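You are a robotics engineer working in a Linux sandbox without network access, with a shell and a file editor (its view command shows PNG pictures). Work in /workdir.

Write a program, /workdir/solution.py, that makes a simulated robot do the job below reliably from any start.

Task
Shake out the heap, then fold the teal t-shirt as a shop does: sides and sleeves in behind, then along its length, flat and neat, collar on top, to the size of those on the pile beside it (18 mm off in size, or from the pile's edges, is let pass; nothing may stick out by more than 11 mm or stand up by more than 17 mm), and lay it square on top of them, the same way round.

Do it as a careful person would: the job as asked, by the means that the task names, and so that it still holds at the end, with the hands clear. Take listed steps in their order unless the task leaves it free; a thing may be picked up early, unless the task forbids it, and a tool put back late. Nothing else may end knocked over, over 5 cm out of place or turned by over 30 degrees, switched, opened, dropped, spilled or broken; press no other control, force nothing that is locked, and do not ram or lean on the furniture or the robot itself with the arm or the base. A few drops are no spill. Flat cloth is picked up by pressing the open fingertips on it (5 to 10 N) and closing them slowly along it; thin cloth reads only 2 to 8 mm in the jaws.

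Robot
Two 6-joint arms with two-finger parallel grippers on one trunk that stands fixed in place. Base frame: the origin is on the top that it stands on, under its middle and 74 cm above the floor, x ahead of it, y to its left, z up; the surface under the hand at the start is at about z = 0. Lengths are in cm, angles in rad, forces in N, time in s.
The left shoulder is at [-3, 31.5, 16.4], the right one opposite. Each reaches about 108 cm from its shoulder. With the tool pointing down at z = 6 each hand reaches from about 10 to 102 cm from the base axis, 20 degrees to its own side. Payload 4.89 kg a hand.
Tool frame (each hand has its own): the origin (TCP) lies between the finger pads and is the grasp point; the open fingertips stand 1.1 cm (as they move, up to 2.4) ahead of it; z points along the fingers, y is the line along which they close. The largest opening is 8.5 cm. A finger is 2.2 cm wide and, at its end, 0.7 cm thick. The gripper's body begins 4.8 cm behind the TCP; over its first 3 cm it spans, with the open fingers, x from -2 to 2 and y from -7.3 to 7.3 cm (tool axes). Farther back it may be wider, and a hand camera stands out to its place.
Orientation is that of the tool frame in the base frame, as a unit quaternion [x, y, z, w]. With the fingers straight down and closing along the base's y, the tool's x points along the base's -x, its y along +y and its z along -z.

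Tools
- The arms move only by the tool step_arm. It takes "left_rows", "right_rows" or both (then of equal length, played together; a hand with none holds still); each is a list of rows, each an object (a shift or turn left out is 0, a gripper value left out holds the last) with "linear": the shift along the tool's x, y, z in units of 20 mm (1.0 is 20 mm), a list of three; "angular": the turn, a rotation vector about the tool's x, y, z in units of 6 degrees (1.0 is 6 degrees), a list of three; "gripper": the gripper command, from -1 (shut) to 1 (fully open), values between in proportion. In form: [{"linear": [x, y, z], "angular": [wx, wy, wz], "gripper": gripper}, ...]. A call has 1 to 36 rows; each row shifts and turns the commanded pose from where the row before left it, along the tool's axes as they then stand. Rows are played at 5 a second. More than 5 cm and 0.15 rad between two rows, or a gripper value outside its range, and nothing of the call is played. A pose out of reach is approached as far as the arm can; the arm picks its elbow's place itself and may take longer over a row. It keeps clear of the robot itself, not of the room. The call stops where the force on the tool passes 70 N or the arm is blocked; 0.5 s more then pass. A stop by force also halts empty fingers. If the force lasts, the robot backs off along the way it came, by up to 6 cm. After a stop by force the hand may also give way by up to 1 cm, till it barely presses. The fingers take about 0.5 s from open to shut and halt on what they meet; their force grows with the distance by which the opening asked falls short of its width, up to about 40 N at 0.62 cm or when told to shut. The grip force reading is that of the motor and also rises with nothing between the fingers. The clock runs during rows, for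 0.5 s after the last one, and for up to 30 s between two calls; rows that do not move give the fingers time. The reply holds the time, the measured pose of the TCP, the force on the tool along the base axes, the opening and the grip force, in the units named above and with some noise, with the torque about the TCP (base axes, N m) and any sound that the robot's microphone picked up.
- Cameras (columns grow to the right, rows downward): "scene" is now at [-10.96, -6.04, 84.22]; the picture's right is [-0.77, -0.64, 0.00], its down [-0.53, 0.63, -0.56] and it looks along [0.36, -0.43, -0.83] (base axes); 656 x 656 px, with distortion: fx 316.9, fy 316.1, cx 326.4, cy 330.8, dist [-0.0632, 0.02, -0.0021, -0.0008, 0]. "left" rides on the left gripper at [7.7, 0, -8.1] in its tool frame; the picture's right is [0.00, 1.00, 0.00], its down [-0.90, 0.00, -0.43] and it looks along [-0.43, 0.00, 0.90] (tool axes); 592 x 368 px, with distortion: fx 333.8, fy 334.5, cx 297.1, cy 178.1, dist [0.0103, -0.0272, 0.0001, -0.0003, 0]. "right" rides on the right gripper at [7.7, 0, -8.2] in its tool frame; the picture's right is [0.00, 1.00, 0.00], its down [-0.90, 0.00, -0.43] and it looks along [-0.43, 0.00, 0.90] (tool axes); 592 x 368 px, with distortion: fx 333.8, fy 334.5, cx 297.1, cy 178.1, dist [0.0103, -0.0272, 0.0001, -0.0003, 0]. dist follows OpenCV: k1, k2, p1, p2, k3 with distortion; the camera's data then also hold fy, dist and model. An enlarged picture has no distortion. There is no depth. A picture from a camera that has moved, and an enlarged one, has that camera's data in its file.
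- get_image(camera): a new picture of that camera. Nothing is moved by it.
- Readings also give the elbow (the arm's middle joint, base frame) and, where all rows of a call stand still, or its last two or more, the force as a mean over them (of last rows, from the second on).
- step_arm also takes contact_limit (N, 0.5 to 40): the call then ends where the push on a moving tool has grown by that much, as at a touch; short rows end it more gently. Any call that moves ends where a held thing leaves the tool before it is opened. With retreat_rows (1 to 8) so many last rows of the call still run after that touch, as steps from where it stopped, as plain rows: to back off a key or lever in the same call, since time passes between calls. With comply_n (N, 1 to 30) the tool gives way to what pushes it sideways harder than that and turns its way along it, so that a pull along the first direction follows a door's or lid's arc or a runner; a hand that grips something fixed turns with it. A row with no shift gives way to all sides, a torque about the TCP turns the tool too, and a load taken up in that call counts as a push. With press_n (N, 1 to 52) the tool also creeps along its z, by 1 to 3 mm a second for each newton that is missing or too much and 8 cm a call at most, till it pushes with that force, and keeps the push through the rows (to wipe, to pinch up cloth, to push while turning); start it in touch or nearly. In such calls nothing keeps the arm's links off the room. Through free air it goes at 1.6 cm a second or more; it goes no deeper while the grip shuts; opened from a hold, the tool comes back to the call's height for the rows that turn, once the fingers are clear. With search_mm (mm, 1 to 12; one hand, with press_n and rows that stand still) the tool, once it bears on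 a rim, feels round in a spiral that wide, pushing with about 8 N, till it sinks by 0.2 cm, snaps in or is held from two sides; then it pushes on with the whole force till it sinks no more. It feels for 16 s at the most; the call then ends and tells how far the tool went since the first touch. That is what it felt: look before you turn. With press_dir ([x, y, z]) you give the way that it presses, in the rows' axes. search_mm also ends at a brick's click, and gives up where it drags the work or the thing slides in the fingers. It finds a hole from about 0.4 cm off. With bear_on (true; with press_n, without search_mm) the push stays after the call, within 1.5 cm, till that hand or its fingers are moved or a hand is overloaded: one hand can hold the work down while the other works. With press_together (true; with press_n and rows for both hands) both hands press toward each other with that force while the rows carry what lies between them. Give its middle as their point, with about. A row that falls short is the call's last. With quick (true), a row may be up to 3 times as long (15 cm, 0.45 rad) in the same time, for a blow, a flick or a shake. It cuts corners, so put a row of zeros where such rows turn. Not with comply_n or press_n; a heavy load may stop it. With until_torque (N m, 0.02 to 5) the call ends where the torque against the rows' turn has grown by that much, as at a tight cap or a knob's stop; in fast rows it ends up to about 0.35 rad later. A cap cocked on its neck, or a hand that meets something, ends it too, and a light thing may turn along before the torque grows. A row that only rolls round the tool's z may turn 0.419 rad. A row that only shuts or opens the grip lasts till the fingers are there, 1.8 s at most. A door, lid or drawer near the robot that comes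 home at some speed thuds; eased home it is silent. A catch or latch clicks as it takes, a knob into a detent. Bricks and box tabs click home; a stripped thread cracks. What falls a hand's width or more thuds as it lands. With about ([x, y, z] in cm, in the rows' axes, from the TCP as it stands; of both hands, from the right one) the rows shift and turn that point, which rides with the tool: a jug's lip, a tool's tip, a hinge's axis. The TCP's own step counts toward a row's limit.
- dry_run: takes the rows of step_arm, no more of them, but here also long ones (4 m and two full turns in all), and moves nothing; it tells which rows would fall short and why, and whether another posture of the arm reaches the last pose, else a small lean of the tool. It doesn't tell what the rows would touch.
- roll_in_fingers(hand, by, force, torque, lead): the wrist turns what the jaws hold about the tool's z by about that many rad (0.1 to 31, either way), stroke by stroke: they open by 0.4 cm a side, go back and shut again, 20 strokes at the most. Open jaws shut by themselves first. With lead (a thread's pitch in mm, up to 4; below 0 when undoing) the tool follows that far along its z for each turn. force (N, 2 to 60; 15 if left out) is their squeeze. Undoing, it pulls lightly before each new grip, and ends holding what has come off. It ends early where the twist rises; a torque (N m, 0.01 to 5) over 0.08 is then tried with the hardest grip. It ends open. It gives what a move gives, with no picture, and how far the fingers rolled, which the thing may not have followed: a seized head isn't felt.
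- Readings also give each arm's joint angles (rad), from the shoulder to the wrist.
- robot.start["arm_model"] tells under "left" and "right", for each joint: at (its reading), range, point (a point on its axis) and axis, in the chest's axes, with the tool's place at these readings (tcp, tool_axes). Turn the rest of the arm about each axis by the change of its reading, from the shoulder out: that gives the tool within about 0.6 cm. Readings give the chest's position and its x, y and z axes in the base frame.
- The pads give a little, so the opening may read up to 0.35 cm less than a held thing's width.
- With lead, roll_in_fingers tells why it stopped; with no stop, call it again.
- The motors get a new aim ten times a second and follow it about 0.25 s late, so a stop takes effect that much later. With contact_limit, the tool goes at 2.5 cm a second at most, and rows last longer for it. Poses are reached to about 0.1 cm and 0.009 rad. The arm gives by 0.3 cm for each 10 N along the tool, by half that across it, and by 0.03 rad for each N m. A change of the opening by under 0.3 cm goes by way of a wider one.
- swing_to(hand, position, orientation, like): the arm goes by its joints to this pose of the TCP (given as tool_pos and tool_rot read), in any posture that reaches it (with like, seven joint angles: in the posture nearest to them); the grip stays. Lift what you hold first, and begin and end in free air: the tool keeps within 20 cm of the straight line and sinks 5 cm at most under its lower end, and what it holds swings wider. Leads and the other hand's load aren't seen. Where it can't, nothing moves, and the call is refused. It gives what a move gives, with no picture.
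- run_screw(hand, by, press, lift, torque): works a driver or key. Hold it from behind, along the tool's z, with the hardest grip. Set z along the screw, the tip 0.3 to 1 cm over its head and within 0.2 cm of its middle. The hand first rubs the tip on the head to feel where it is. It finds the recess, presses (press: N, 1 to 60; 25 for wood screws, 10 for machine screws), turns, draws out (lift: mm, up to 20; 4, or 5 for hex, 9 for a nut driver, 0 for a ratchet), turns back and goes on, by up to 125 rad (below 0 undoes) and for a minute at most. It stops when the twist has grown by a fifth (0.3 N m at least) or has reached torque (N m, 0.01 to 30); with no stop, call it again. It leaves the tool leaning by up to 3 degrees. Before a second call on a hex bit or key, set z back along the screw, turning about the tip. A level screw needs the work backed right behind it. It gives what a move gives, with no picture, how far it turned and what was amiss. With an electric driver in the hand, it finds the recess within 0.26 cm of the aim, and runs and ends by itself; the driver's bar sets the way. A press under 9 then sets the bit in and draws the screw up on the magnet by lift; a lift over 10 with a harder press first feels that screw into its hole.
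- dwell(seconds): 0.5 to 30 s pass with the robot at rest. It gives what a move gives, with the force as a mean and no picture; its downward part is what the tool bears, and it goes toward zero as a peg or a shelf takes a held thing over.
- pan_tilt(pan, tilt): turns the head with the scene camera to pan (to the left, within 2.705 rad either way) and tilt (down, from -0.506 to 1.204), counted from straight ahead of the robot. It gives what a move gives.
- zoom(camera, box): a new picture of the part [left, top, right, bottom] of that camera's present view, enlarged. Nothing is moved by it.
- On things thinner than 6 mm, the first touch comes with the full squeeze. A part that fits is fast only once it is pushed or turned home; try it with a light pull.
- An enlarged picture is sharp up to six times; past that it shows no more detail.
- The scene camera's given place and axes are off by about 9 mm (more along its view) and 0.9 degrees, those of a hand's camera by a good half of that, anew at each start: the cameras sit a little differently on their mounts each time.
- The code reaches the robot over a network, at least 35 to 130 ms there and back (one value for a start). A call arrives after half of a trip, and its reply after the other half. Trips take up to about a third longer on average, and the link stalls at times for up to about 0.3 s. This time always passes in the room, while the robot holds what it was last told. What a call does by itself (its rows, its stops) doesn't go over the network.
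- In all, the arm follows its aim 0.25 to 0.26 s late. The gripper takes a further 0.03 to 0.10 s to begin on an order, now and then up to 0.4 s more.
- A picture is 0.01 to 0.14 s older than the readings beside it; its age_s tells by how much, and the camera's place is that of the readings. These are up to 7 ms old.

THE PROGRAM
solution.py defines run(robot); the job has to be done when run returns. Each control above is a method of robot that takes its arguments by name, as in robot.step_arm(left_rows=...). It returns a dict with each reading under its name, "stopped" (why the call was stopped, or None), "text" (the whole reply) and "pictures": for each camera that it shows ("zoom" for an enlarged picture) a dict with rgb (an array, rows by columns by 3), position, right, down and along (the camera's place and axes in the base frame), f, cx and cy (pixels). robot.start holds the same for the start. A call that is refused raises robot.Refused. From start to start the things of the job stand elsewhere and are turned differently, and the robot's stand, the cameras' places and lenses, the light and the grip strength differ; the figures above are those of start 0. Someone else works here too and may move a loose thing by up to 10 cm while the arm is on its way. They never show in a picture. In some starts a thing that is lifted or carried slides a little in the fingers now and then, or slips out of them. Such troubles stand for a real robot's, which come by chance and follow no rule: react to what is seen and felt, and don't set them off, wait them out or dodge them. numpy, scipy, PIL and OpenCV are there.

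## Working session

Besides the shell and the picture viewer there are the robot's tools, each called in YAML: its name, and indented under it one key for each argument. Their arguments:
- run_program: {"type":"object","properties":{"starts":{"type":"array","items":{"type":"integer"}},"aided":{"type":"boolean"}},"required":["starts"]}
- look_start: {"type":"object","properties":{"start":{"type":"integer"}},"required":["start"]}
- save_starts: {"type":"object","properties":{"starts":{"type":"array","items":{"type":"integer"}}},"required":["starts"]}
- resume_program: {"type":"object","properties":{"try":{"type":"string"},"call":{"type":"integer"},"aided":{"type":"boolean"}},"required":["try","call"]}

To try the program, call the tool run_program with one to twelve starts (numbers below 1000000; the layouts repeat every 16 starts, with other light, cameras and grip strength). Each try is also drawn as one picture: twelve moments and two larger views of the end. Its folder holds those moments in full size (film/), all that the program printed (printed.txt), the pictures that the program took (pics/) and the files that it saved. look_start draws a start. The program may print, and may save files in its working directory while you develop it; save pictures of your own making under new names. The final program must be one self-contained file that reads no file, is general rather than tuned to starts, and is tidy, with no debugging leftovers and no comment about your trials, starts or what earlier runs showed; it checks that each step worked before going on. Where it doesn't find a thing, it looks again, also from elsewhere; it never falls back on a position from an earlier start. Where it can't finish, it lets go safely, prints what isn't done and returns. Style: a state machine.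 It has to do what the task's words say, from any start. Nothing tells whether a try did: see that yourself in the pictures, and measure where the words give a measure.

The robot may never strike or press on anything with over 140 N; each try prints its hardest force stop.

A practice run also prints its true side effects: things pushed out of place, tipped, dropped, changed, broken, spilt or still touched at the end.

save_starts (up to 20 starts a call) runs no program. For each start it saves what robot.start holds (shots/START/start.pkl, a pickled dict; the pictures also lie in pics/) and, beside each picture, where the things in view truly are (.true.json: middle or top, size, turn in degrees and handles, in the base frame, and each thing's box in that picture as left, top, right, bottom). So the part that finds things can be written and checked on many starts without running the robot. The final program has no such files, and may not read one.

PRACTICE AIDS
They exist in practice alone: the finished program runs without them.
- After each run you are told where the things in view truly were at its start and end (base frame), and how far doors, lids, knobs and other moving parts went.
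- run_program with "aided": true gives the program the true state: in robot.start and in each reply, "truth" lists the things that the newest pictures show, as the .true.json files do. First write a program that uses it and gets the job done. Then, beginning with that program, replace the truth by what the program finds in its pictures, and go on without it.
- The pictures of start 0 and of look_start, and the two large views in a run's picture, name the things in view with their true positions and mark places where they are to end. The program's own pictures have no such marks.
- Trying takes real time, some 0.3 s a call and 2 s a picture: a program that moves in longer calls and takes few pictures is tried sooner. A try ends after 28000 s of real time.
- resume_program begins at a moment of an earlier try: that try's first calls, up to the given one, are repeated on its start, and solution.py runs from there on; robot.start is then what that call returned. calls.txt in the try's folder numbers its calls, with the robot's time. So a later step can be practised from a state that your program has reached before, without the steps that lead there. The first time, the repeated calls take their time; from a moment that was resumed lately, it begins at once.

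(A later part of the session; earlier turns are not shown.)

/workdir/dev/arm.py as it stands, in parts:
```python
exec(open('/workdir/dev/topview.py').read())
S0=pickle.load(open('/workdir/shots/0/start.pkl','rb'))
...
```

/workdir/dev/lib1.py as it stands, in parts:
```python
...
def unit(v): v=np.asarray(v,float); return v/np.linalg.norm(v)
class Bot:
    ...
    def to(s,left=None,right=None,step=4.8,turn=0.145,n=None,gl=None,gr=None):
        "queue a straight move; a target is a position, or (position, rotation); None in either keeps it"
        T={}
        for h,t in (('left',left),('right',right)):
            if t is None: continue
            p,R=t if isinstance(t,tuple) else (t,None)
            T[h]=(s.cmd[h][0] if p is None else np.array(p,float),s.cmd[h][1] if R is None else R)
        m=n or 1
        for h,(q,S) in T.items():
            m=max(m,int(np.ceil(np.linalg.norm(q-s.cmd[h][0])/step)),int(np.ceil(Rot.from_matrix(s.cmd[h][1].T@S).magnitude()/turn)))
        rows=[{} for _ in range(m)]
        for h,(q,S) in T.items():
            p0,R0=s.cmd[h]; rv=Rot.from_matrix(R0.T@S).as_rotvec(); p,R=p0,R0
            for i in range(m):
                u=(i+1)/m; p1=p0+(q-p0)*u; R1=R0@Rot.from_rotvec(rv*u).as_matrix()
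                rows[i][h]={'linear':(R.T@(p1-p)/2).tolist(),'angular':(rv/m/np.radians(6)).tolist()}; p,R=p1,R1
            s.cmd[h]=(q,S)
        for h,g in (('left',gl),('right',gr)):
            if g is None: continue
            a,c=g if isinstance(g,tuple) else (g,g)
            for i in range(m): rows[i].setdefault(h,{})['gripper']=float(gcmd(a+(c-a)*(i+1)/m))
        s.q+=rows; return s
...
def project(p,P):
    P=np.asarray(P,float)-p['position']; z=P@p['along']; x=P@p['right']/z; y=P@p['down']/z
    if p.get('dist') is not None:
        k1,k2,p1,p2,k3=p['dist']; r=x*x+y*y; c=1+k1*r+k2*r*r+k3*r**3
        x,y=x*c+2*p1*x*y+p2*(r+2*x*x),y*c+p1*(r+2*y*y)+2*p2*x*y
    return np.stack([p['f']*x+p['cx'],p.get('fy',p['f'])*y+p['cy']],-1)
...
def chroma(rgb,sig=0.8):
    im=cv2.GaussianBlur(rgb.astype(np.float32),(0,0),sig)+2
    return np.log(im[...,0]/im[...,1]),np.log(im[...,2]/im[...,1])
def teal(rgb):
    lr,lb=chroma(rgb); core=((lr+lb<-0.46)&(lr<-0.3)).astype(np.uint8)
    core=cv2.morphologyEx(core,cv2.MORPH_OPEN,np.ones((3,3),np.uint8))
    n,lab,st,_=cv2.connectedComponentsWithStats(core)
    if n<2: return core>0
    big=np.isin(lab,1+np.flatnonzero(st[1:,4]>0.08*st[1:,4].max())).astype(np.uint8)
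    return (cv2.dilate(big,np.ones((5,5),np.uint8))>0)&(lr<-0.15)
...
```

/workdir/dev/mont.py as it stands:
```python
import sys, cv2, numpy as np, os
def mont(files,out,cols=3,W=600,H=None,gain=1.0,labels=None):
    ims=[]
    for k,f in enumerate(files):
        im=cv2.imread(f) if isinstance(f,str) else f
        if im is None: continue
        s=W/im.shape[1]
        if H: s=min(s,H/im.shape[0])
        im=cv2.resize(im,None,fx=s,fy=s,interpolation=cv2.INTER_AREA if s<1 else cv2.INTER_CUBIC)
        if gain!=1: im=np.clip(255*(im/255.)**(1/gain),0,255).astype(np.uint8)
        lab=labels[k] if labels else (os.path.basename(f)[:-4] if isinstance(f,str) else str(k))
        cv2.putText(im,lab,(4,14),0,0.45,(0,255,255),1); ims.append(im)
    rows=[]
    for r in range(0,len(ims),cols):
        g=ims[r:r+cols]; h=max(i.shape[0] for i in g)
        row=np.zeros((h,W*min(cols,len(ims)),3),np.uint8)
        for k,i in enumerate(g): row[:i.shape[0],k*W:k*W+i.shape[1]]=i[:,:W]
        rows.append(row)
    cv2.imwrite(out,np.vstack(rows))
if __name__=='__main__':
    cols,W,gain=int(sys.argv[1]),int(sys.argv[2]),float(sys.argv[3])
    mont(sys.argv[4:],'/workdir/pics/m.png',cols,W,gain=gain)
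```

```bash
cd /workdir; for d in runs/006*; do echo $d; cat $d/printed.txt; done
```

```text
runs/006_start13
variant 3
#5 above t 7.6 real 15 dt 9 | l [36.07, 35.04, 40.08] F[-0.2, 0.5, -0.5] op 8.51 g 0.1 | r [26.87, -24.39, 3.13] F[0.7, 0.4, 2.0] op 6.05 g 0.0
#6 pinched t 11.8 real 66 dt 51 | l [36.07, 35.04, 40.08] F[-0.3, 0.4, -0.5] op 8.51 g 0.0 | r [26.84, -24.39, 3.09] F[-0.9, -0.7, 6.6] op 0.34 g 31.3
#7 hang t 16.4 real 123 dt 57 | l [36.0, 50.13, 30.11] F[-1.4, 0.7, 0.3] op 8.51 g 0.0 | r [38.01, 8.34, 75.77] F[0.7, -0.2, -1.8] op 0.32 g 31.0
length 54.24659762743613
#9 laid t 19.2 real 158 dt 33 | l [35.87, 19.98, 30.09] F[-0.3, 0.4, -0.4] op 8.51 g 0.0 | r [37.95, -25.09, 13.84] F[0.4, 0.4, -0.4] op 0.28 g 30.8
tip [43.52 14.21  0.8 ] [0.24 0.97]
#12 above t 21.1 real 182 dt 18 | l [43.16, 12.7, 2.69] F[0.7, 0.1, 0.3] op 5.51 g 0.9 | r [37.96, -25.08, 13.85] F[-0.1, -0.2, -0.5] op 0.28 g 30.6
#13 pinched t 29.4 real 301 dt 119 | l [43.18, 12.63, 2.78] F[-1.6, -0.4, 6.4] op 0.69 g 5.3 | r [37.96, -25.06, 13.85] F[0.2, 0.5, 0.5] op 0.28 g 30.4
#15 hang t 35.6 real 379 dt 75 | l [37.9, -7.71, 75.76] F[0.1, -1.2, -1.4] op 0.65 g 3.9 | r [35.95, -50.02, 29.7] F[-0.7, -0.3, -0.1] op 8.52 g 0.2
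length 59.622981600390176
#17 laid t 38.5 real 415 dt 33 | l [38.01, 24.96, 19.43] F[0.0, 0.4, -0.5] op 0.6 g 2.9 | r [35.85, -20.07, 29.8] F[0.3, -0.2, 0.3] op 8.52 g 0.1
tip [ 35.9  -20.05   0.8 ] [-0.28 -0.96]
#20 above t 40.2 real 433 dt 14 | l [38.02, 24.98, 19.44] F[-0.1, -0.3, -0.4] op 0.6 g 3.5 | r [36.27, -18.63, 2.53] F[-1.4, 0.0, 6.5] op 5.56 g 1.5
#21 pinched t 43.6 real 468 dt 34 | l [38.02, 24.96, 19.43] F[0.9, 0.7, -1.2] op 0.62 g 3.5 | r [36.35, -18.54, 2.92] F[0.5, 1.6, 7.6] op 0.52 g 20.5
STOPPED step_arm stopped in row 8 (left hand): the held thing left the tool; the commanded pose is now the measured one
  resync left err 0.2 ['stopped in row 8 (left hand): the held thing left the tool; the commanded pose is now the measured one']
  resync right err 0.4 ['stopped in row 8 (left hand): the held thing left the tool; the commanded pose is now the measured one']
#23 spread t 46.2 real 508 dt 38 | l [41.95, 28.35, 54.86] F[-0.7, -0.3, 0.5] op 0.0 g 18.4 | r [41.7, -28.38, 54.7] F[0.4, 0.0, -0.7] op 0.49 g 20.2
  resync left err 34.6 []
  resync right err 34.5 []
#25 released t 48.2 real 541 dt 31 | l [25.27, 28.46, 10.12] F[-0.1, -0.2, 0.3] op 0.0 g 18.4 | r [25.15, -28.37, 10.37] F[-0.3, 0.2, 0.7] op 0.49 g 20.0
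#26 pan t 49.5 real 554 dt 13 | l [25.29, 28.47, 10.16] F[0.6, -0.4, 0.7] op 0.0 g 18.0 | r [25.17, -28.38, 10.42] F[0.4, 0.0, 0.4] op 0.49 g 19.9
#28 dwell t 51.1 real 576 dt 19 | l [25.29, 28.47, 10.16] F[0.0, -0.4, 0.2] op 0.0 g 18.1 | r [25.17, -28.38, 10.42] F[0.2, 0.3, 0.3] op 0.49 g 20.2
#29 look t 52.8 real 600 dt 23 | l [36.08, -0.4, 49.98] F[0.3, -0.1, -0.5] op 0.0 g 18.5 | r [25.2, -28.38, 10.42] F[0.4, 0.0, 0.1] op 0.49 g 19.8
runs/006_start3
variant 0
#5 top t 8.7 real 45 dt 40 | l [36.02, 34.92, 39.89] F[0.5, 0.3, 0.7] op 8.52 g 0.0 | r [34.79, -27.68, 7.99] F[0.1, -0.6, 0.2] op 0.83 g 20.8
#6 hang t 13.4 real 105 dt 60 | l [36.0, 50.01, 29.89] F[0.2, -0.1, -0.4] op 8.52 g 0.1 | r [38.31, 8.38, 75.98] F[0.5, 0.3, -1.0] op 0.77 g 20.1
length 39.507281168030715
#8 laid t 16.4 real 144 dt 36 | l [35.86, 20.06, 29.93] F[-0.2, 0.3, 0.0] op 8.52 g 0.0 | r [37.79, -10.49, 13.85] F[-0.3, 0.0, 0.4] op 0.74 g 18.9
tip [30.08 12.27  0.8 ] [-0.37  0.93]
#11 above t 18.2 real 167 dt 18 | l [30.67, 10.89, 2.61] F[-0.2, 0.0, 0.8] op 5.58 g 0.2 | r [37.82, -10.47, 13.86] F[0.3, 0.6, -0.6] op 0.74 g 18.9
#12 pinched t 21.8 real 213 dt 45 | l [30.68, 10.83, 2.85] F[1.3, -1.8, 7.1] op 0.71 g 12.9 | r [37.81, -10.46, 13.85] F[-1.4, 1.3, -1.8] op 0.74 g 19.2
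#14 hang t 28.2 real 299 dt 83 | l [38.13, -7.92, 75.74] F[0.4, 0.4, -0.9] op 0.71 g 12.4 | r [36.0, -49.88, 30.02] F[0.5, -0.3, -0.7] op 8.5 g 0.1
length 53.848037856985215
#16 laid t 31.1 real 337 dt 34 | l [37.92, 24.78, 13.61] F[0.4, -0.9, 0.5] op 0.71 g 12.1 | r [35.9, -19.92, 29.93] F[0.4, 0.2, 1.2] op 8.5 g 0.0
tip [ 36.49 -21.07   0.8 ] [ 0.28 -0.96]
#19 above t 32.9 real 357 dt 15 | l [37.91, 24.79, 13.71] F[-1.0, 0.1, -0.5] op 0.71 g 11.8 | r [36.02, -19.57, 2.62] F[0.3, -0.2, 0.2] op 5.54 g 0.7
#20 pinched t 41.5 real 439 dt 82 | l [37.9, 24.78, 13.71] F[-1.0, 0.0, -0.1] op 0.71 g 12.0 | r [36.03, -19.56, 2.77] F[0.6, 0.7, 7.1] op 0.83 g 2.4
#22 spread t 43.8 real 467 dt 25 | l [41.9, 25.49, 54.61] F[0.6, -0.9, 0.5] op 0.71 g 11.9 | r [41.98, -25.26, 54.69] F[0.4, 1.7, -0.9] op 0.43 g 18.4
  resync left err 39.0 []
  resync right err 39.0 []
#24 released t 46.1 real 495 dt 25 | l [23.04, 25.43, 7.65] F[0.8, -3.3, 0.1] op 0.71 g 12.3 | r [22.95, -25.44, 7.63] F[-0.2, 3.6, -0.1] op 0.43 g 18.2
#25 pan t 47.4 real 506 dt 11 | l [23.05, 25.4, 7.7] F[0.2, -3.5, -0.4] op 0.71 g 12.4 | r [23.02, -25.47, 7.64] F[-0.4, 4.0, -0.8] op 0.43 g 17.6
#27 dwell t 49.1 real 525 dt 16 | l [23.05, 25.4, 7.7] F[-0.1, -3.4, 0.0] op 0.71 g 12.5 | r [23.02, -25.47, 7.64] F[0.1, 3.5, -0.6] op 0.43 g 18.5
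#28 look t 50.9 real 546 dt 20 | l [35.98, -0.18, 49.74] F[-1.4, -2.8, -4.3] op 0.71 g 12.4 | r [23.12, -25.45, 7.94] F[0.7, 2.6, 4.2] op 0.43 g 17.7
runs/006_start5
variant 1
#5 above t 7.0 real 17 dt 12 | l [35.92, 34.83, 39.86] F[0.2, -0.1, -0.1] op 8.53 g 0.1 | r [33.54, -36.4, 3.31] F[0.1, 0.2, 0.7] op 5.98 g 0.0
#6 pinched t 9.8 real 56 dt 39 | l [35.92, 34.83, 39.86] F[-0.4, 0.9, 0.4] op 8.53 g 0.0 | r [33.49, -36.44, 3.11] F[0.3, 0.3, 6.2] op 0.2 g 34.6
#7 hang t 14.7 real 118 dt 62 | l [36.02, 49.96, 30.08] F[-0.9, -0.1, 0.2] op 8.53 g 0.1 | r [37.29, 7.47, 75.92] F[-0.2, 0.1, -1.3] op 0.2 g 33.3
length 58.07706448374839
#9 laid t 18.0 real 152 dt 30 | l [35.95, 19.94, 30.0] F[-0.1, 0.0, -0.3] op 8.53 g 0.0 | r [38.07, -29.45, 13.73] F[0.8, 0.4, 0.6] op 0.17 g 33.2
tip [31.27  8.55  0.8 ] [-0.3   0.95]
#12 above t 20.0 real 171 dt 13 | l [31.6, 7.2, 2.64] F[-0.5, 0.6, -0.5] op 5.52 g 0.1 | r [38.1, -29.45, 13.72] F[0.6, 0.1, 0.2] op 0.17 g 33.8
#13 pinched t 24.0 real 205 dt 34 | l [31.64, 7.08, 2.62] F[0.4, -1.4, 7.2] op 0.31 g 27.0 | r [38.09, -29.44, 13.73] F[-0.1, 0.8, 0.2] op 0.17 g 33.4
#15 hang t 30.4 real 277 dt 70 | l [38.16, -7.5, 76.4] F[-0.6, 0.8, -0.8] op 0.31 g 26.1 | r [36.25, -49.99, 29.68] F[0.2, 0.4, 1.4] op 8.52 g 0.1
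length 59.04777613200088
#17 laid t 33.2 real 313 dt 32 | l [37.71, 25.26, 18.7] F[0.6, -0.5, 0.2] op 0.31 g 25.7 | r [36.07, -20.05, 29.64] F[-0.1, 0.4, -0.2] op 8.52 g 0.0
tip [ 36.07 -20.79   0.8 ] [-0.02 -1.  ]
#20 above t 35.1 real 336 dt 16 | l [37.84, 25.24, 18.66] F[-0.3, -0.2, -0.2] op 0.31 g 25.9 | r [35.95, -19.66, 2.54] F[-0.2, -0.1, 0.8] op 5.52 g 0.5
#21 pinched t 39.5 real 374 dt 38 | l [37.84, 25.23, 18.66] F[0.0, -0.1, 0.3] op 0.31 g 25.8 | r [35.98, -19.61, 2.66] F[-0.2, 1.3, 1.9] op 0.42 g 36.9
#23 spread t 41.8 real 403 dt 25 | l [41.96, 28.15, 54.77] F[0.2, -4.0, -0.2] op 0.31 g 25.5 | r [41.89, -27.88, 54.5] F[1.0, 3.7, -1.3] op 0.42 g 37.2
  resync left err 34.7 []
  resync right err 35.6 []
#25 released t 44.2 real 431 dt 26 | l [25.18, 28.14, 10.28] F[-0.6, -7.3, -0.4] op 0.32 g 26.2 | r [24.83, -27.64, 9.58] F[-0.7, 6.6, 0.6] op 0.42 g 37.0
#26 pan t 45.5 real 442 dt 11 | l [25.21, 28.14, 10.3] F[-0.5, -6.2, -0.3] op 0.32 g 26.5 | r [24.87, -27.64, 9.53] F[-0.5, 7.2, 0.5] op 0.42 g 36.6
#28 dwell t 47.3 real 462 dt 16 | l [25.21, 28.14, 10.29] F[0.0, -6.7, -0.7] op 0.32 g 26.5 | r [24.87, -27.64, 9.53] F[0.0, 5.5, -0.3] op 0.42 g 36.4
#29 look t 49.0 real 478 dt 16 | l [36.08, -0.05, 49.95] F[-0.3, -0.3, -1.3] op 0.28 g 24.7 | r [24.93, -27.67, 9.75] F[-0.4, 1.2, -0.2] op 0.35 g 36.2
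runs/006_start9
variant 2
#5 above t 7.7 real 17 dt 11 | l [35.78, 34.94, 39.94] F[-0.7, 1.1, -0.1] op 8.52 g 0.2 | r [44.18, -29.88, 3.18] F[0.7, 0.4, 0.9] op 6.03 g 0.2
#6 pinched t 16.1 real 114 dt 97 | l [35.77, 34.93, 39.94] F[0.9, 0.0, -0.3] op 8.52 g 0.0 | r [44.18, -29.83, 3.08] F[-1.2, 0.1, 7.0] op 0.6 g 11.1
#7 hang t 21.0 real 184 dt 70 | l [36.04, 49.91, 30.02] F[0.5, -0.7, 0.7] op 8.52 g 0.1 | r [38.59, 7.67, 75.95] F[0.4, 0.3, -0.3] op 0.49 g 22.4
length 40.2014370482535
#9 laid t 23.9 real 222 dt 36 | l [35.8, 19.95, 29.99] F[-0.3, -1.0, 0.2] op 8.52 g 0.1 | r [37.8, -11.39, 13.37] F[-0.1, -0.5, 0.0] op 0.44 g 22.8
tip [48.94 24.56  0.8 ] [0.24 0.97]
#12 above t 25.8 real 246 dt 18 | l [48.55, 22.95, 2.68] F[-1.0, 0.4, 4.5] op 5.55 g 1.4 | r [37.83, -11.36, 13.41] F[-0.9, 0.2, 0.6] op 0.44 g 22.9
#13 pinched t 29.6 real 304 dt 57 | l [48.58, 22.98, 3.07] F[-1.5, -1.9, 6.5] op 0.73 g 12.7 | r [37.82, -11.35, 13.41] F[-0.8, 0.5, 0.2] op 0.44 g 22.8
#15 hang t 35.8 real 389 dt 82 | l [38.04, -8.37, 76.01] F[-0.3, -0.7, -1.2] op 0.62 g 10.1 | r [36.09, -49.88, 29.57] F[-0.2, -0.2, -0.5] op 8.5 g 0.1
length 42.99850438476897
#17 laid t 38.4 real 425 dt 33 | l [37.82, 14.05, 13.83] F[-0.7, 0.0, -0.5] op 0.43 g 22.7 | r [35.81, -19.8, 29.45] F[0.1, 0.0, -0.1] op 8.5 g 0.1
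tip [ 46.84 -24.12   0.8 ] [ 0.17 -0.98]
#20 above t 40.3 real 446 dt 15 | l [37.81, 14.04, 13.93] F[0.1, 0.7, -0.4] op 0.43 g 22.6 | r [46.46, -22.97, 2.54] F[-1.3, -0.1, 0.4] op 5.53 g 0.4
#21 pinched t 43.9 real 486 dt 41 | l [37.8, 14.04, 13.93] F[0.3, 0.3, 0.3] op 0.43 g 22.9 | r [46.52, -22.91, 2.83] F[-1.2, 2.1, 6.7] op 0.63 g 12.9
#23 spread t 46.2 real 518 dt 28 | l [41.84, 19.95, 54.8] F[-0.5, -1.2, -0.1] op 0.43 g 22.6 | r [41.89, -20.06, 54.48] F[0.1, 0.7, 0.1] op 0.44 g 23.0
  resync left err 1.1 []
#25 released t 50.9 real 567 dt 46 | l [35.86, 49.84, 33.97] F[0.1, -0.2, 0.3] op 8.51 g 0.1 | r [36.07, -50.26, 34.83] F[0.7, -1.1, 0.4] op 8.54 g 0.1
#26 pan t 52.2 real 568 dt 2 | l [35.86, 49.88, 33.95] F[0.3, 0.0, -0.4] op 8.51 g 0.0 | r [36.02, -50.27, 34.79] F[0.2, 0.2, 0.0] op 8.54 g 0.1
#28 dwell t 53.9 real 571 dt 1 | l [35.86, 49.88, 33.95] F[0.7, 0.8, -0.2] op 8.51 g 0.1 | r [36.02, -50.27, 34.79] F[0.2, -0.8, -0.7] op 8.54 g 0.1
#29 look t 55.5 real 573 dt 1 | l [36.21, -0.05, 50.84] F[-0.1, -0.8, -1.0] op 8.51 g 0.0 | r [36.02, -50.28, 34.8] F[0.8, -0.6, 0.2] op 8.54 g 0.1
```

```bash
cd /workdir; python3 dev/mont.py 6 330 1.3 $(for s in 3 5 9 13; do ls runs/006_start$s/{02_hang,03_laid,06_hang,07_laid,10_spread,11_flat}.png; done)
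```

```text
(no output)
```

View /workdir/pics/m.png

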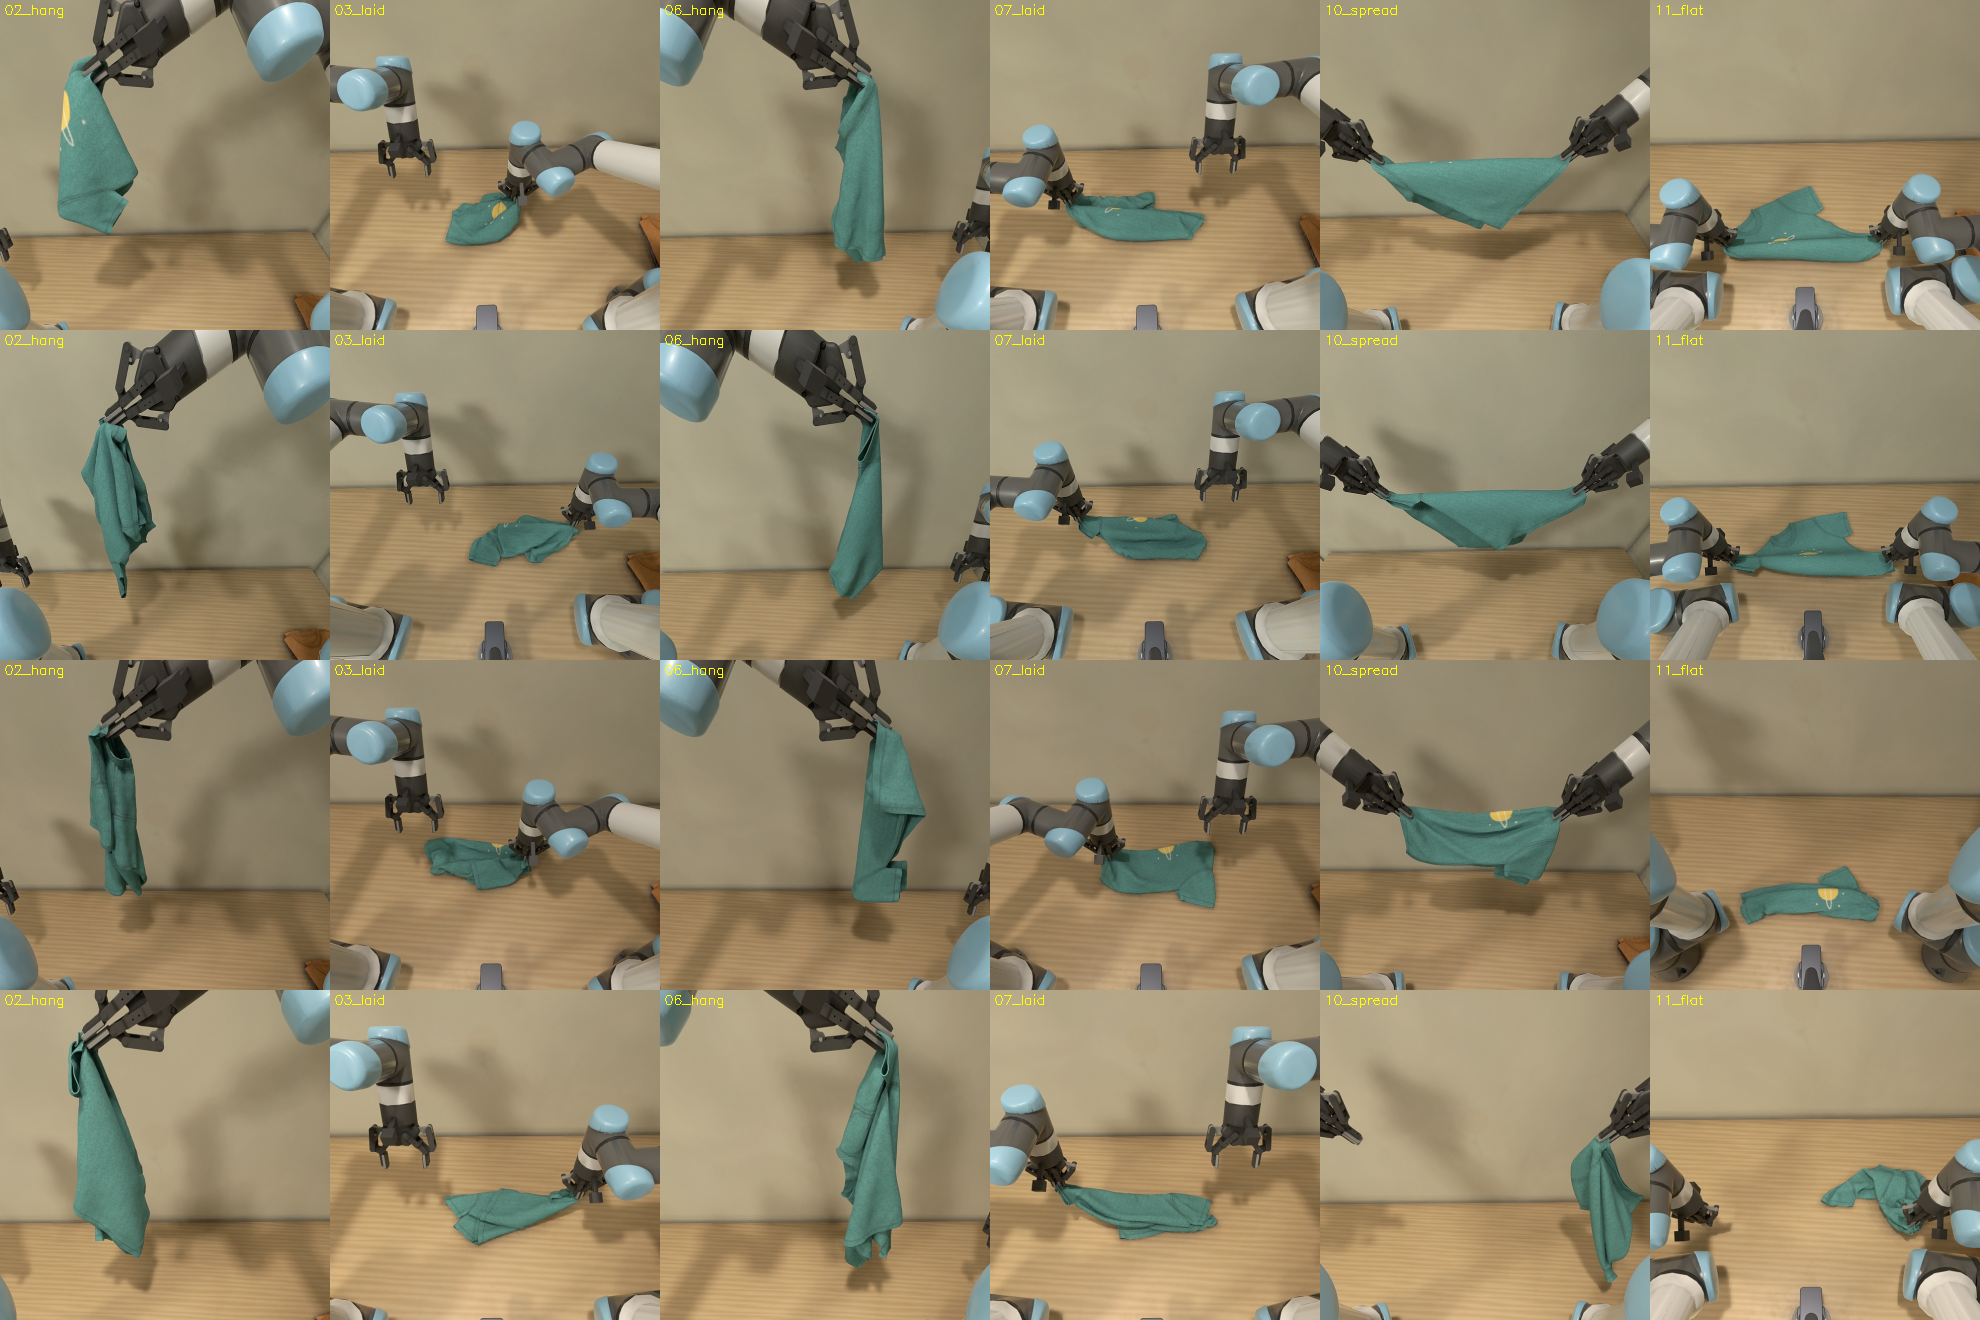

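```bash
cd /workdir; python3 dev/mont.py 3 592 1.3 runs/006_start9/{04_tip,08_tip,12_flat}.png runs/006_start5/{04_tip,08_tip,09_grasp}.png runs/006_start3/{08_tip,05_grasp,11_flat}.png
```

```text
(no output)
```

View /workdir/pics/m.png

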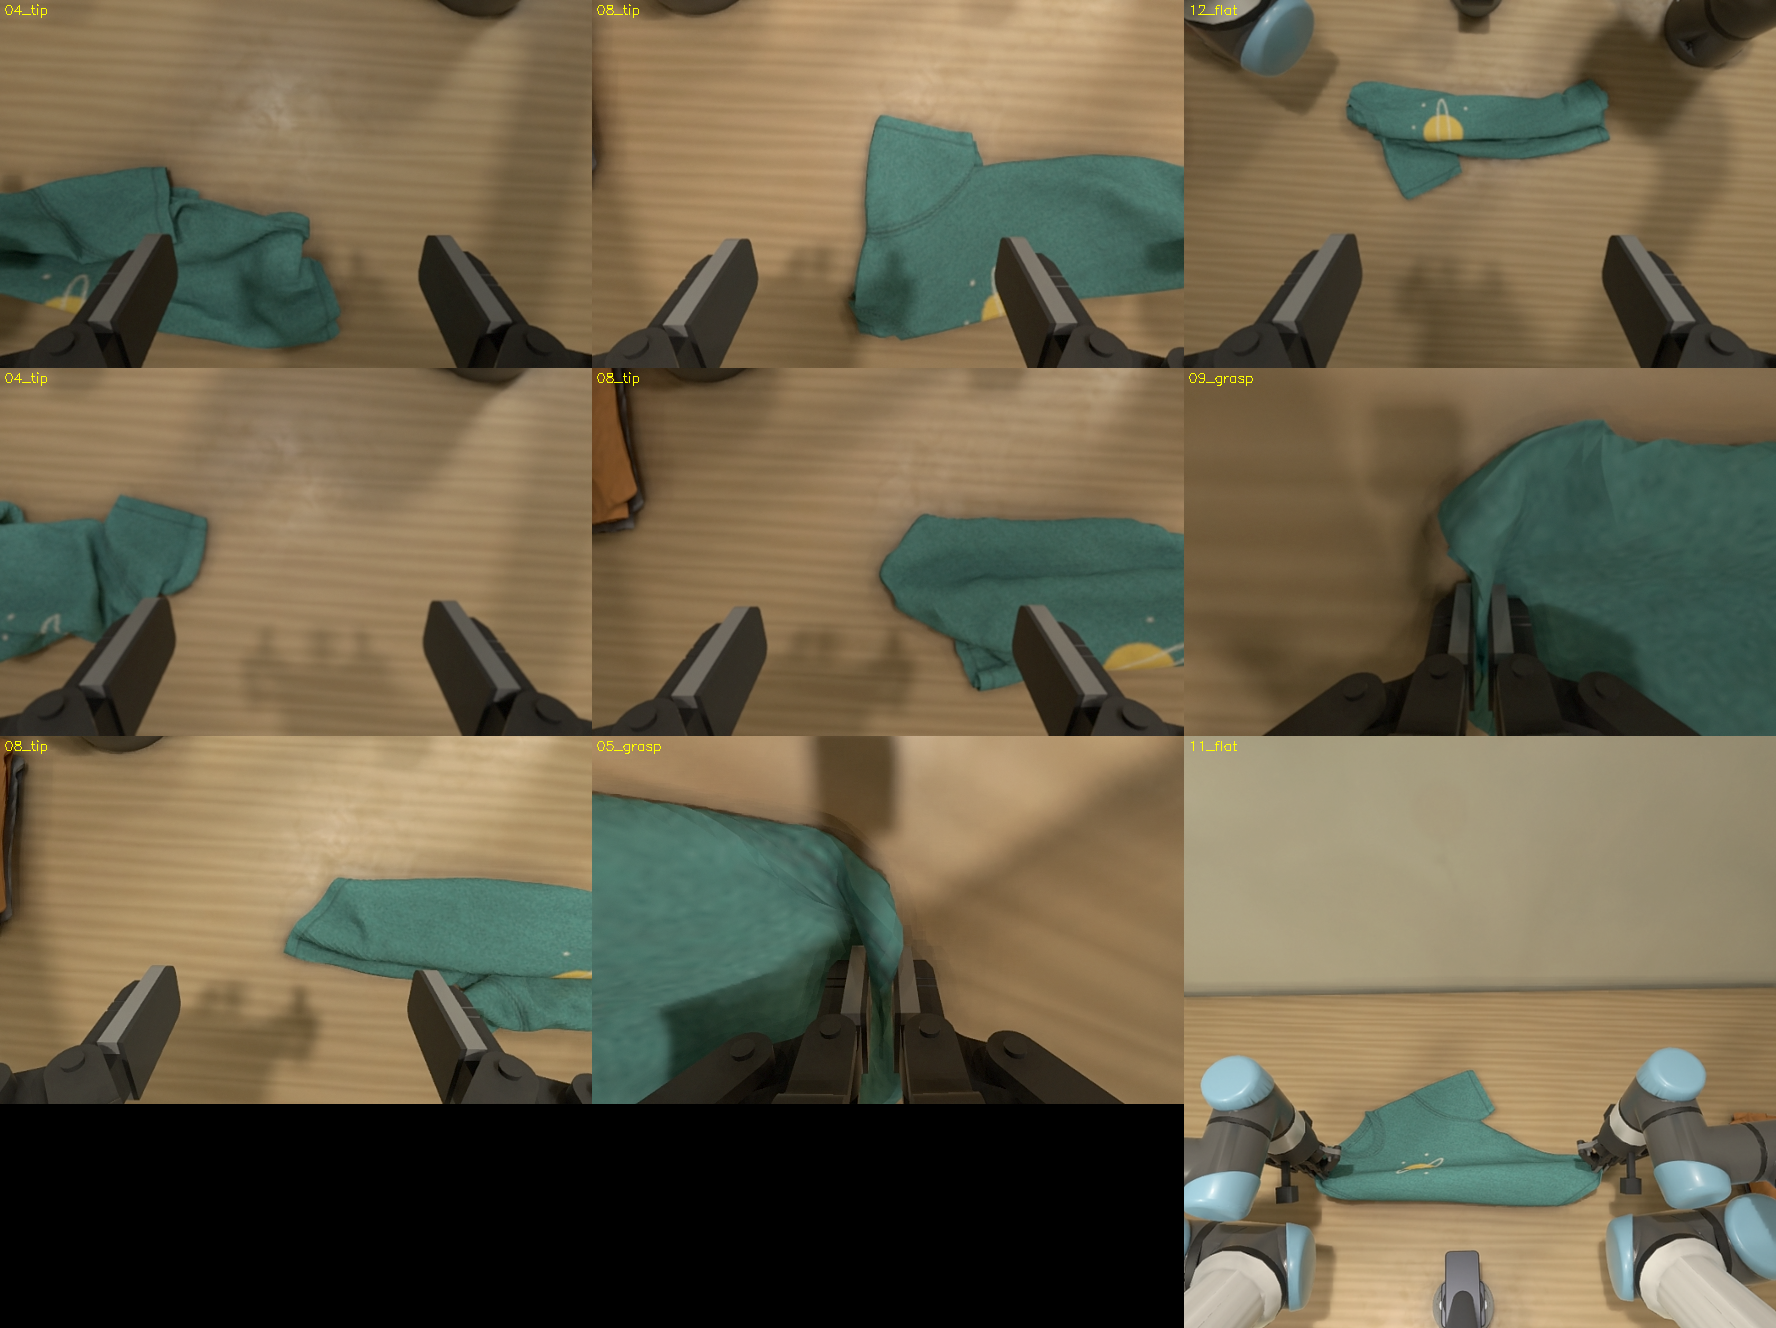

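```bash
cd /workdir; cat > dev/tools.py <<'EOF'
exec(open('/workdir/dev/lib1.py').read())
import glob, sys
sys.path.insert(0,'/workdir/dev')
from mont import mont
def load(f): return pickle.load(open(sorted(glob.glob(f))[-1],'rb'))
def orthov(p,x0,x1,y0,y1,res=0.1,z=0.4,grid=5,gain=1.3):
    xs=np.arange(x1,x0,-res); ys=np.arange(y1,y0,-res)
    X,Y=np.meshgrid(xs,ys,indexing='ij'); P=np.stack([X,Y,np.full_like(X,z)],-1)
    uv=project(p,P).astype(np.float32); d=(P-p['position']); uv[(d@p['along'])<0.45*np.linalg.norm(d,axis=-1)]=-1
    im=cv2.remap(p['rgb'],uv[...,0],uv[...,1],cv2.INTER_CUBIC)[...,::-1]
    im=np.clip(255*(im/255.)**(1/gain),0,255).astype(np.uint8).copy()
    if grid:
        ov=im.copy()
        for x in range(int(np.ceil(x0/grid))*grid,int(x1)+1,grid):
            r=int(round((x1-x)/res)); cv2.line(ov,(0,r),(5000,r),(255,255,255),1); cv2.putText(im,str(x),(2,r-2),0,0.4,(0,255,255),1); cv2.putText(ov,str(x),(2,r-2),0,0.4,(0,255,255),1)
        for y in range(int(np.ceil(y0/grid))*grid,int(y1)+1,grid):
            c=int(round((y1-y)/res)); cv2.line(ov,(c,0),(c,5000),(255,255,255),1); cv2.putText(im,str(y),(c+2,im.shape[0]-4),0,0.4,(0,255,255),1); cv2.putText(ov,str(y),(c+2,im.shape[0]-4),0,0.4,(0,255,255),1)
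        im=cv2.addWeighted(im,0.75,ov,0.25,0)
    return im
EOF
python3 - <<'EOF'
exec(open('/workdir/dev/tools.py').read())
a=orthov(load('runs/006_start9/08_tip.pkl'),15,55,-30,20,0.08)
b=orthov(load('runs/006_start3/11_flat.pkl'),15,65,-30,30,0.1)
c=orthov(load('runs/003_start0/pile.pkl'),3,40,-83,-45,0.074,z=3.8)
cv2.imwrite('pics/m.png',np.hstack([i[:500] for i in (a,b,c)]))
EOF
```

```text
(no output)
```

View /workdir/pics/m.png

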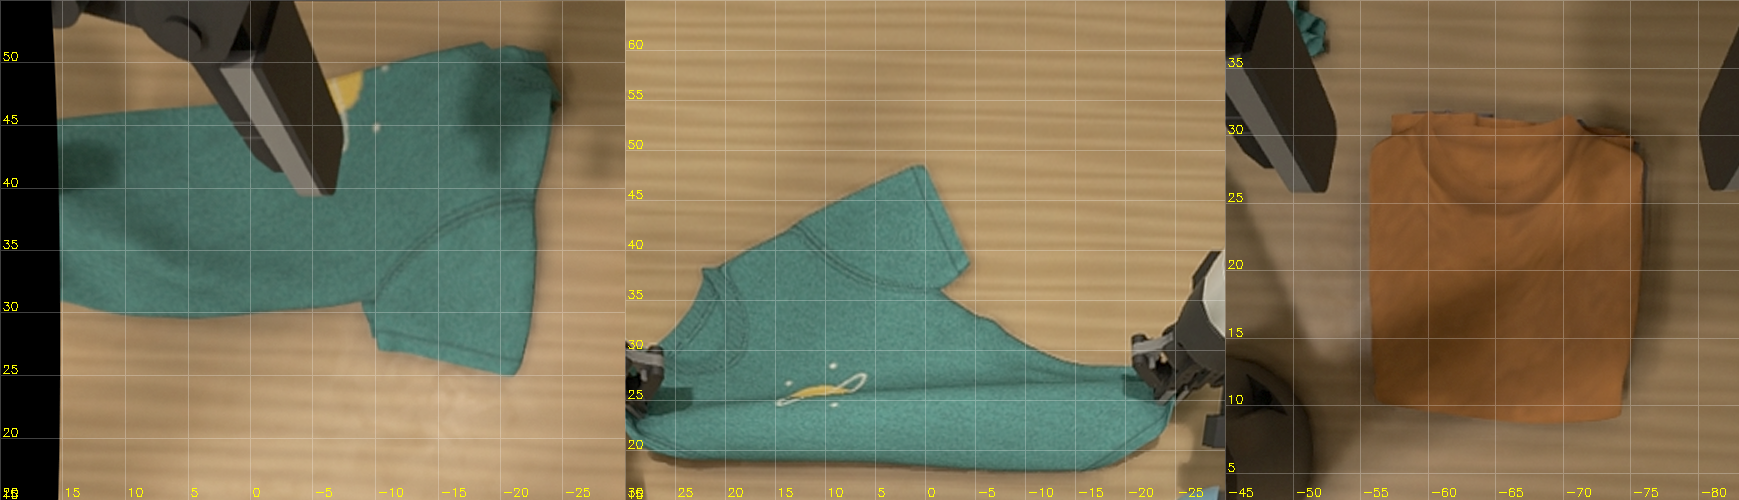

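```bash
cd /workdir; cat > dev/shape.py <<'EOF'
from scipy import ndimage, optimize
# ---- plan views of the table
class Plan:
    def __init__(s,x0,x1,y0,y1,res):
        s.o=np.array([x0,y0],float); s.res=res
        X,Y=np.meshgrid(np.arange(x0,x1,res),np.arange(y0,y1,res),indexing='ij'); s.xy=np.stack([X,Y],-1)
    def view(s,p,z):
        P=np.dstack([s.xy,np.full(s.xy.shape[:2],z)]); uv=project(p,P).astype(np.float32); d=P-p['position']
        uv[d@p['along']<0.5*np.linalg.norm(d,axis=-1)]=-9
        return cv2.remap(p['rgb'],uv[...,0],uv[...,1],cv2.INTER_LINEAR)
    def at(s,field,xy):
        ij=(np.asarray(xy)-s.o)/s.res
        return ndimage.map_coordinates(field,np.moveaxis(ij,-1,0),order=1,mode='nearest')
    def sdf(s,mask):
        m=mask.astype(np.uint8); dt=lambda a:cv2.distanceTransform(a,cv2.DIST_L2,cv2.DIST_MASK_PRECISE)
        return np.where(mask,0.5-dt(m),dt(1-m)-0.5)*s.res
    def contour(s,mask):
        c=max(cv2.findContours(mask.astype(np.uint8),cv2.RETR_EXTERNAL,cv2.CHAIN_APPROX_NONE)[0],key=cv2.contourArea)
        return c[:,0,::-1]*s.res+s.o
def classify(rgb):
    "shirt (with its print) and bare table"
    lr,lb=chroma(rgb); m=teal(rgb); v=cv2.GaussianBlur(rgb.astype(np.float32),(0,0),0.8)[...,1]
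    if not m.any(): return m,(lr>0.1)&(lb<-0.22),m
    yellow=(lb<-0.62)&(lr<0.42)&(lr>-0.05)&(v>1.15*np.median(v[m]))
    yellow=cv2.morphologyEx(yellow.astype(np.uint8),cv2.MORPH_OPEN,np.ones((3,3),np.uint8))
    n,lab=cv2.connectedComponents(yellow); near=cv2.dilate(m.astype(np.uint8),np.ones((7,7),np.uint8))>0
    yellow=np.isin(lab,np.unique(lab[near&(lab>0)]))
    m=ndimage.binary_fill_holes(cv2.morphologyEx((m|yellow).astype(np.uint8),cv2.MORPH_CLOSE,np.ones((5,5),np.uint8)))
    return m,(lr>0.1)&(lb<-0.22)&~m,yellow
class Sight:
    def __init__(s,plan,p,z=0.5):
        s.plan=plan; s.rgb=plan.view(p,z); s.mask,s.wood,s.yellow=classify(s.rgb)
        s.area=s.mask.sum()*plan.res**2
        if s.area<5: return
        s.sd=plan.sdf(s.mask); s.free=-plan.sdf(s.wood)
        c=plan.contour(s.mask); s.outline=c; s.edge=c[plan.at(s.free,c)>-0.9]
        s.centre=plan.xy[s.mask].mean(0)
# ---- the shirt's pattern: u across, v from the hem up
HALF=np.array([[17.8,0],[17.8,29.0],[21.6,27.8],[26.6,37.8],[6.0,46.0]])
PATTERN=np.vstack([HALF,[[0,44.8]],HALF[::-1]*[-1,1]])-[0,23]
def resample(poly,step):
    out=[]
    for a,b in zip(poly,np.roll(poly,-1,0)):
        n=max(1,int(round(np.linalg.norm(b-a)/step))); out+=[a+(b-a)*k/n for k in range(n)]
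    return np.array(out)
PGRID=Plan(-70,70,-70,70,0.2)
_m=np.zeros(PGRID.xy.shape[:2],np.uint8); cv2.fillPoly(_m,[np.round((PATTERN-PGRID.o)[:,::-1]/PGRID.res*16).astype(np.int32)],1,shift=4)
PSD=PGRID.sdf(_m>0); PRIM=resample(PATTERN,3.0)
def turn(xy,a):
    c,s=np.cos(a),np.sin(a); return np.stack([c*xy[...,0]-s*xy[...,1],s*xy[...,0]+c*xy[...,1]],-1)
def place(q,uv):
    "where pattern points lie for q = x, y, turn, fold normal's angle, fold offset; and their depth on the kept side"
    q=np.asarray(q)[...,None,:]; w=turn(uv,q[...,2])+q[...,:2]; n=np.stack([np.cos(q[...,3]),np.sin(q[...,3])],-1)
    d=(w*n).sum(-1)-q[...,4]; return w-2*np.minimum(d,0)[...,None]*n,d
def layers(q,xy):
    "distance of table points to the kept part, the folded part and the fold"
    q=np.asarray(q)[...,None,:]; n=np.stack([np.cos(q[...,3]),np.sin(q[...,3])],-1); d=(xy*n).sum(-1)-q[...,4]
    f=lambda w:PGRID.at(PSD,turn(w-q[...,:2],-q[...,2]))
    return f(xy+0*n),f(xy-2*d[...,None]*n),d
ROLL=0.8
def misfit(q,S,edge):
    a,b,d=layers(q,edge); w,dd=place(q,PRIM)
    return np.concatenate([np.maximum(np.minimum(a,b),ROLL-d),np.maximum(S.plan.at(S.free,w),0)*0+np.where(S.plan.at(S.free,w)>-1.5,np.maximum(S.plan.at(S.sd,w),0),0)*(abs(dd)>1.5)],-1)
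def cost(r): return np.mean(np.sqrt(1+np.minimum(r*r,64))-1,-1)
def fit_shirt(S):
    edge=S.edge[np.linspace(0,len(S.edge)-1,110).astype(int)]; few=edge[::3]
    hull=cv2.approxPolyDP(cv2.convexHull(S.outline.astype(np.float32)),1.2,True)[:,0].astype(float)
    sides=sorted(zip(hull,np.roll(hull,-1,0)),key=lambda e:-np.linalg.norm(e[1]-e[0]))[:3]
    fits=[]
    def refine(q,free):
        r=optimize.least_squares(lambda x:misfit(np.r_[x,q[free:]],S,edge),q[:free],loss='soft_l1',x_scale=[1,1,.04,.04,1][:free],diff_step=None,max_nfev=25,jac=lambda x:jac(np.r_[x,q[free:]],free))
        q=np.r_[r.x,q[free:]]; fits.append((cost(misfit(q,S,edge))+(0.02 if free>3 else 0),q))
    def jac(q,free):
        h=np.array([.1,.1,.004,.002,.1]); D=np.diag(h)[:free]; r=misfit(np.vstack([q+D,q-D]),S,edge)
        return ((r[:free]-r[free:])/(2*h[:free,None])).T
    ang=np.radians(np.arange(0,360,12))
    Q=np.array([[*S.centre,a,0,-200] for a in ang]); 
    for k in np.argsort(cost(misfit(Q,S,few)))[:2]: refine(Q[k],3)
    for a,b in sides:
        t=unit(b-a); n=np.array([-t[1],t[0]]); n*=np.sign(n@(S.centre-a)); m=S.centre-n*(n@(S.centre-a))
        Q=np.array([[*(m+t*i+n*j),c,np.arctan2(n[1],n[0]),n@a-ROLL] for i in np.arange(-9,10,3) for j in np.arange(0,25,3) for c in ang])
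        c=cost(misfit(Q,S,few)); took=[]
        for k in np.argsort(c)[:60]:
            if len(took)<4 and all(abs((Q[k,2]-Q[j,2]+np.pi)%(2*np.pi)-np.pi)>0.3 for j in took): took.append(k); refine(Q[k],5)
    fits.sort(key=lambda f:f[0]); return fits
EOF
cat >> dev/tools.py <<'EOF'
exec(open('/workdir/dev/shape.py').read())
def draw(S,q=None,marks=(),scale=2,text=''):
    P=S.plan; im=np.clip(255*(S.rgb[...,::-1]/255.)**(1/1.3),0,255).astype(np.uint8)
    im=cv2.resize(im[::-1,::-1],None,fx=scale,fy=scale); H,W=im.shape[:2]
    px=lambda xy:(int(W-((xy[1]-P.o[1])/P.res+.5)*scale),int(H-((xy[0]-P.o[0])/P.res+.5)*scale))
    for e in S.edge[::3]: cv2.circle(im,px(e),0,(255,255,255),-1)
    if q is not None:
        w,d=place(q,resample(PATTERN,0.7))
        for a,k in zip(w,d): cv2.circle(im,px(a),1,(0,0,255) if k>0 else (255,0,255),-1)
    for m in marks: cv2.circle(im,px(m),5,(0,255,255),1)
    cv2.putText(im,text,(4,H-6),0,0.5,(0,255,255),1)
    return im
EOF
python3 - <<'EOF'
exec(open('/workdir/dev/tools.py').read())
T=Plan(0,72,-48,48,0.25); ims=[]
for f in ['start3/11_flat','start5/11_flat','start9/11_flat','start9/07_laid','start13/07_laid','start13/11_flat']:
    S=Sight(T,load(f'runs/006_{f}.pkl')); t=time.time(); F=fit_shirt(S); print(f,time.time()-t,[round(c,2) for c,q in F[:5]],F[0][1])
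    ims.append(draw(S,F[0][1],text='%.2f area %d'%(F[0][0],S.area)))
mont(ims,'pics/m.png',3,560)
EOF
```

```text
start3/11_flat 1.3721163272857666 [np.float64(0.41), np.float64(0.48), np.float64(0.53), np.float64(0.58), np.float64(1.29)] [20.19  4.46  2.22 -0.03 17.42]
start5/11_flat 1.510477066040039 [np.float64(0.26), np.float64(0.26), np.float64(0.69), np.float64(0.72), np.float64(1.19)] [20.95 -1.    0.81 -0.06 22.57]
start9/11_flat 1.446152925491333 [np.float64(1.5), np.float64(1.5), np.float64(1.66), np.float64(1.87), np.float64(1.94)] [12.47 -1.53  6.7   0.43 10.99]
start9/07_laid 1.3575761318206787 [np.float64(0.51), np.float64(0.77), np.float64(0.94), np.float64(0.94), np.float64(1.03)] [ 51.97  -1.58   3.3   -3.   -50.89]
start13/07_laid 1.55043363571167 [np.float64(1.7), np.float64(1.74), np.float64(1.76), np.float64(1.77), np.float64(1.82)] [ 49.21   3.87  -0.04   3.1  -49.01]
start13/11_flat 1.5160815715789795 [np.float64(1.56), np.float64(1.66), np.float64(1.83), np.float64(1.84), np.float64(2.22)] [ 26.02 -28.6    2.34  -0.42  35.54]
```

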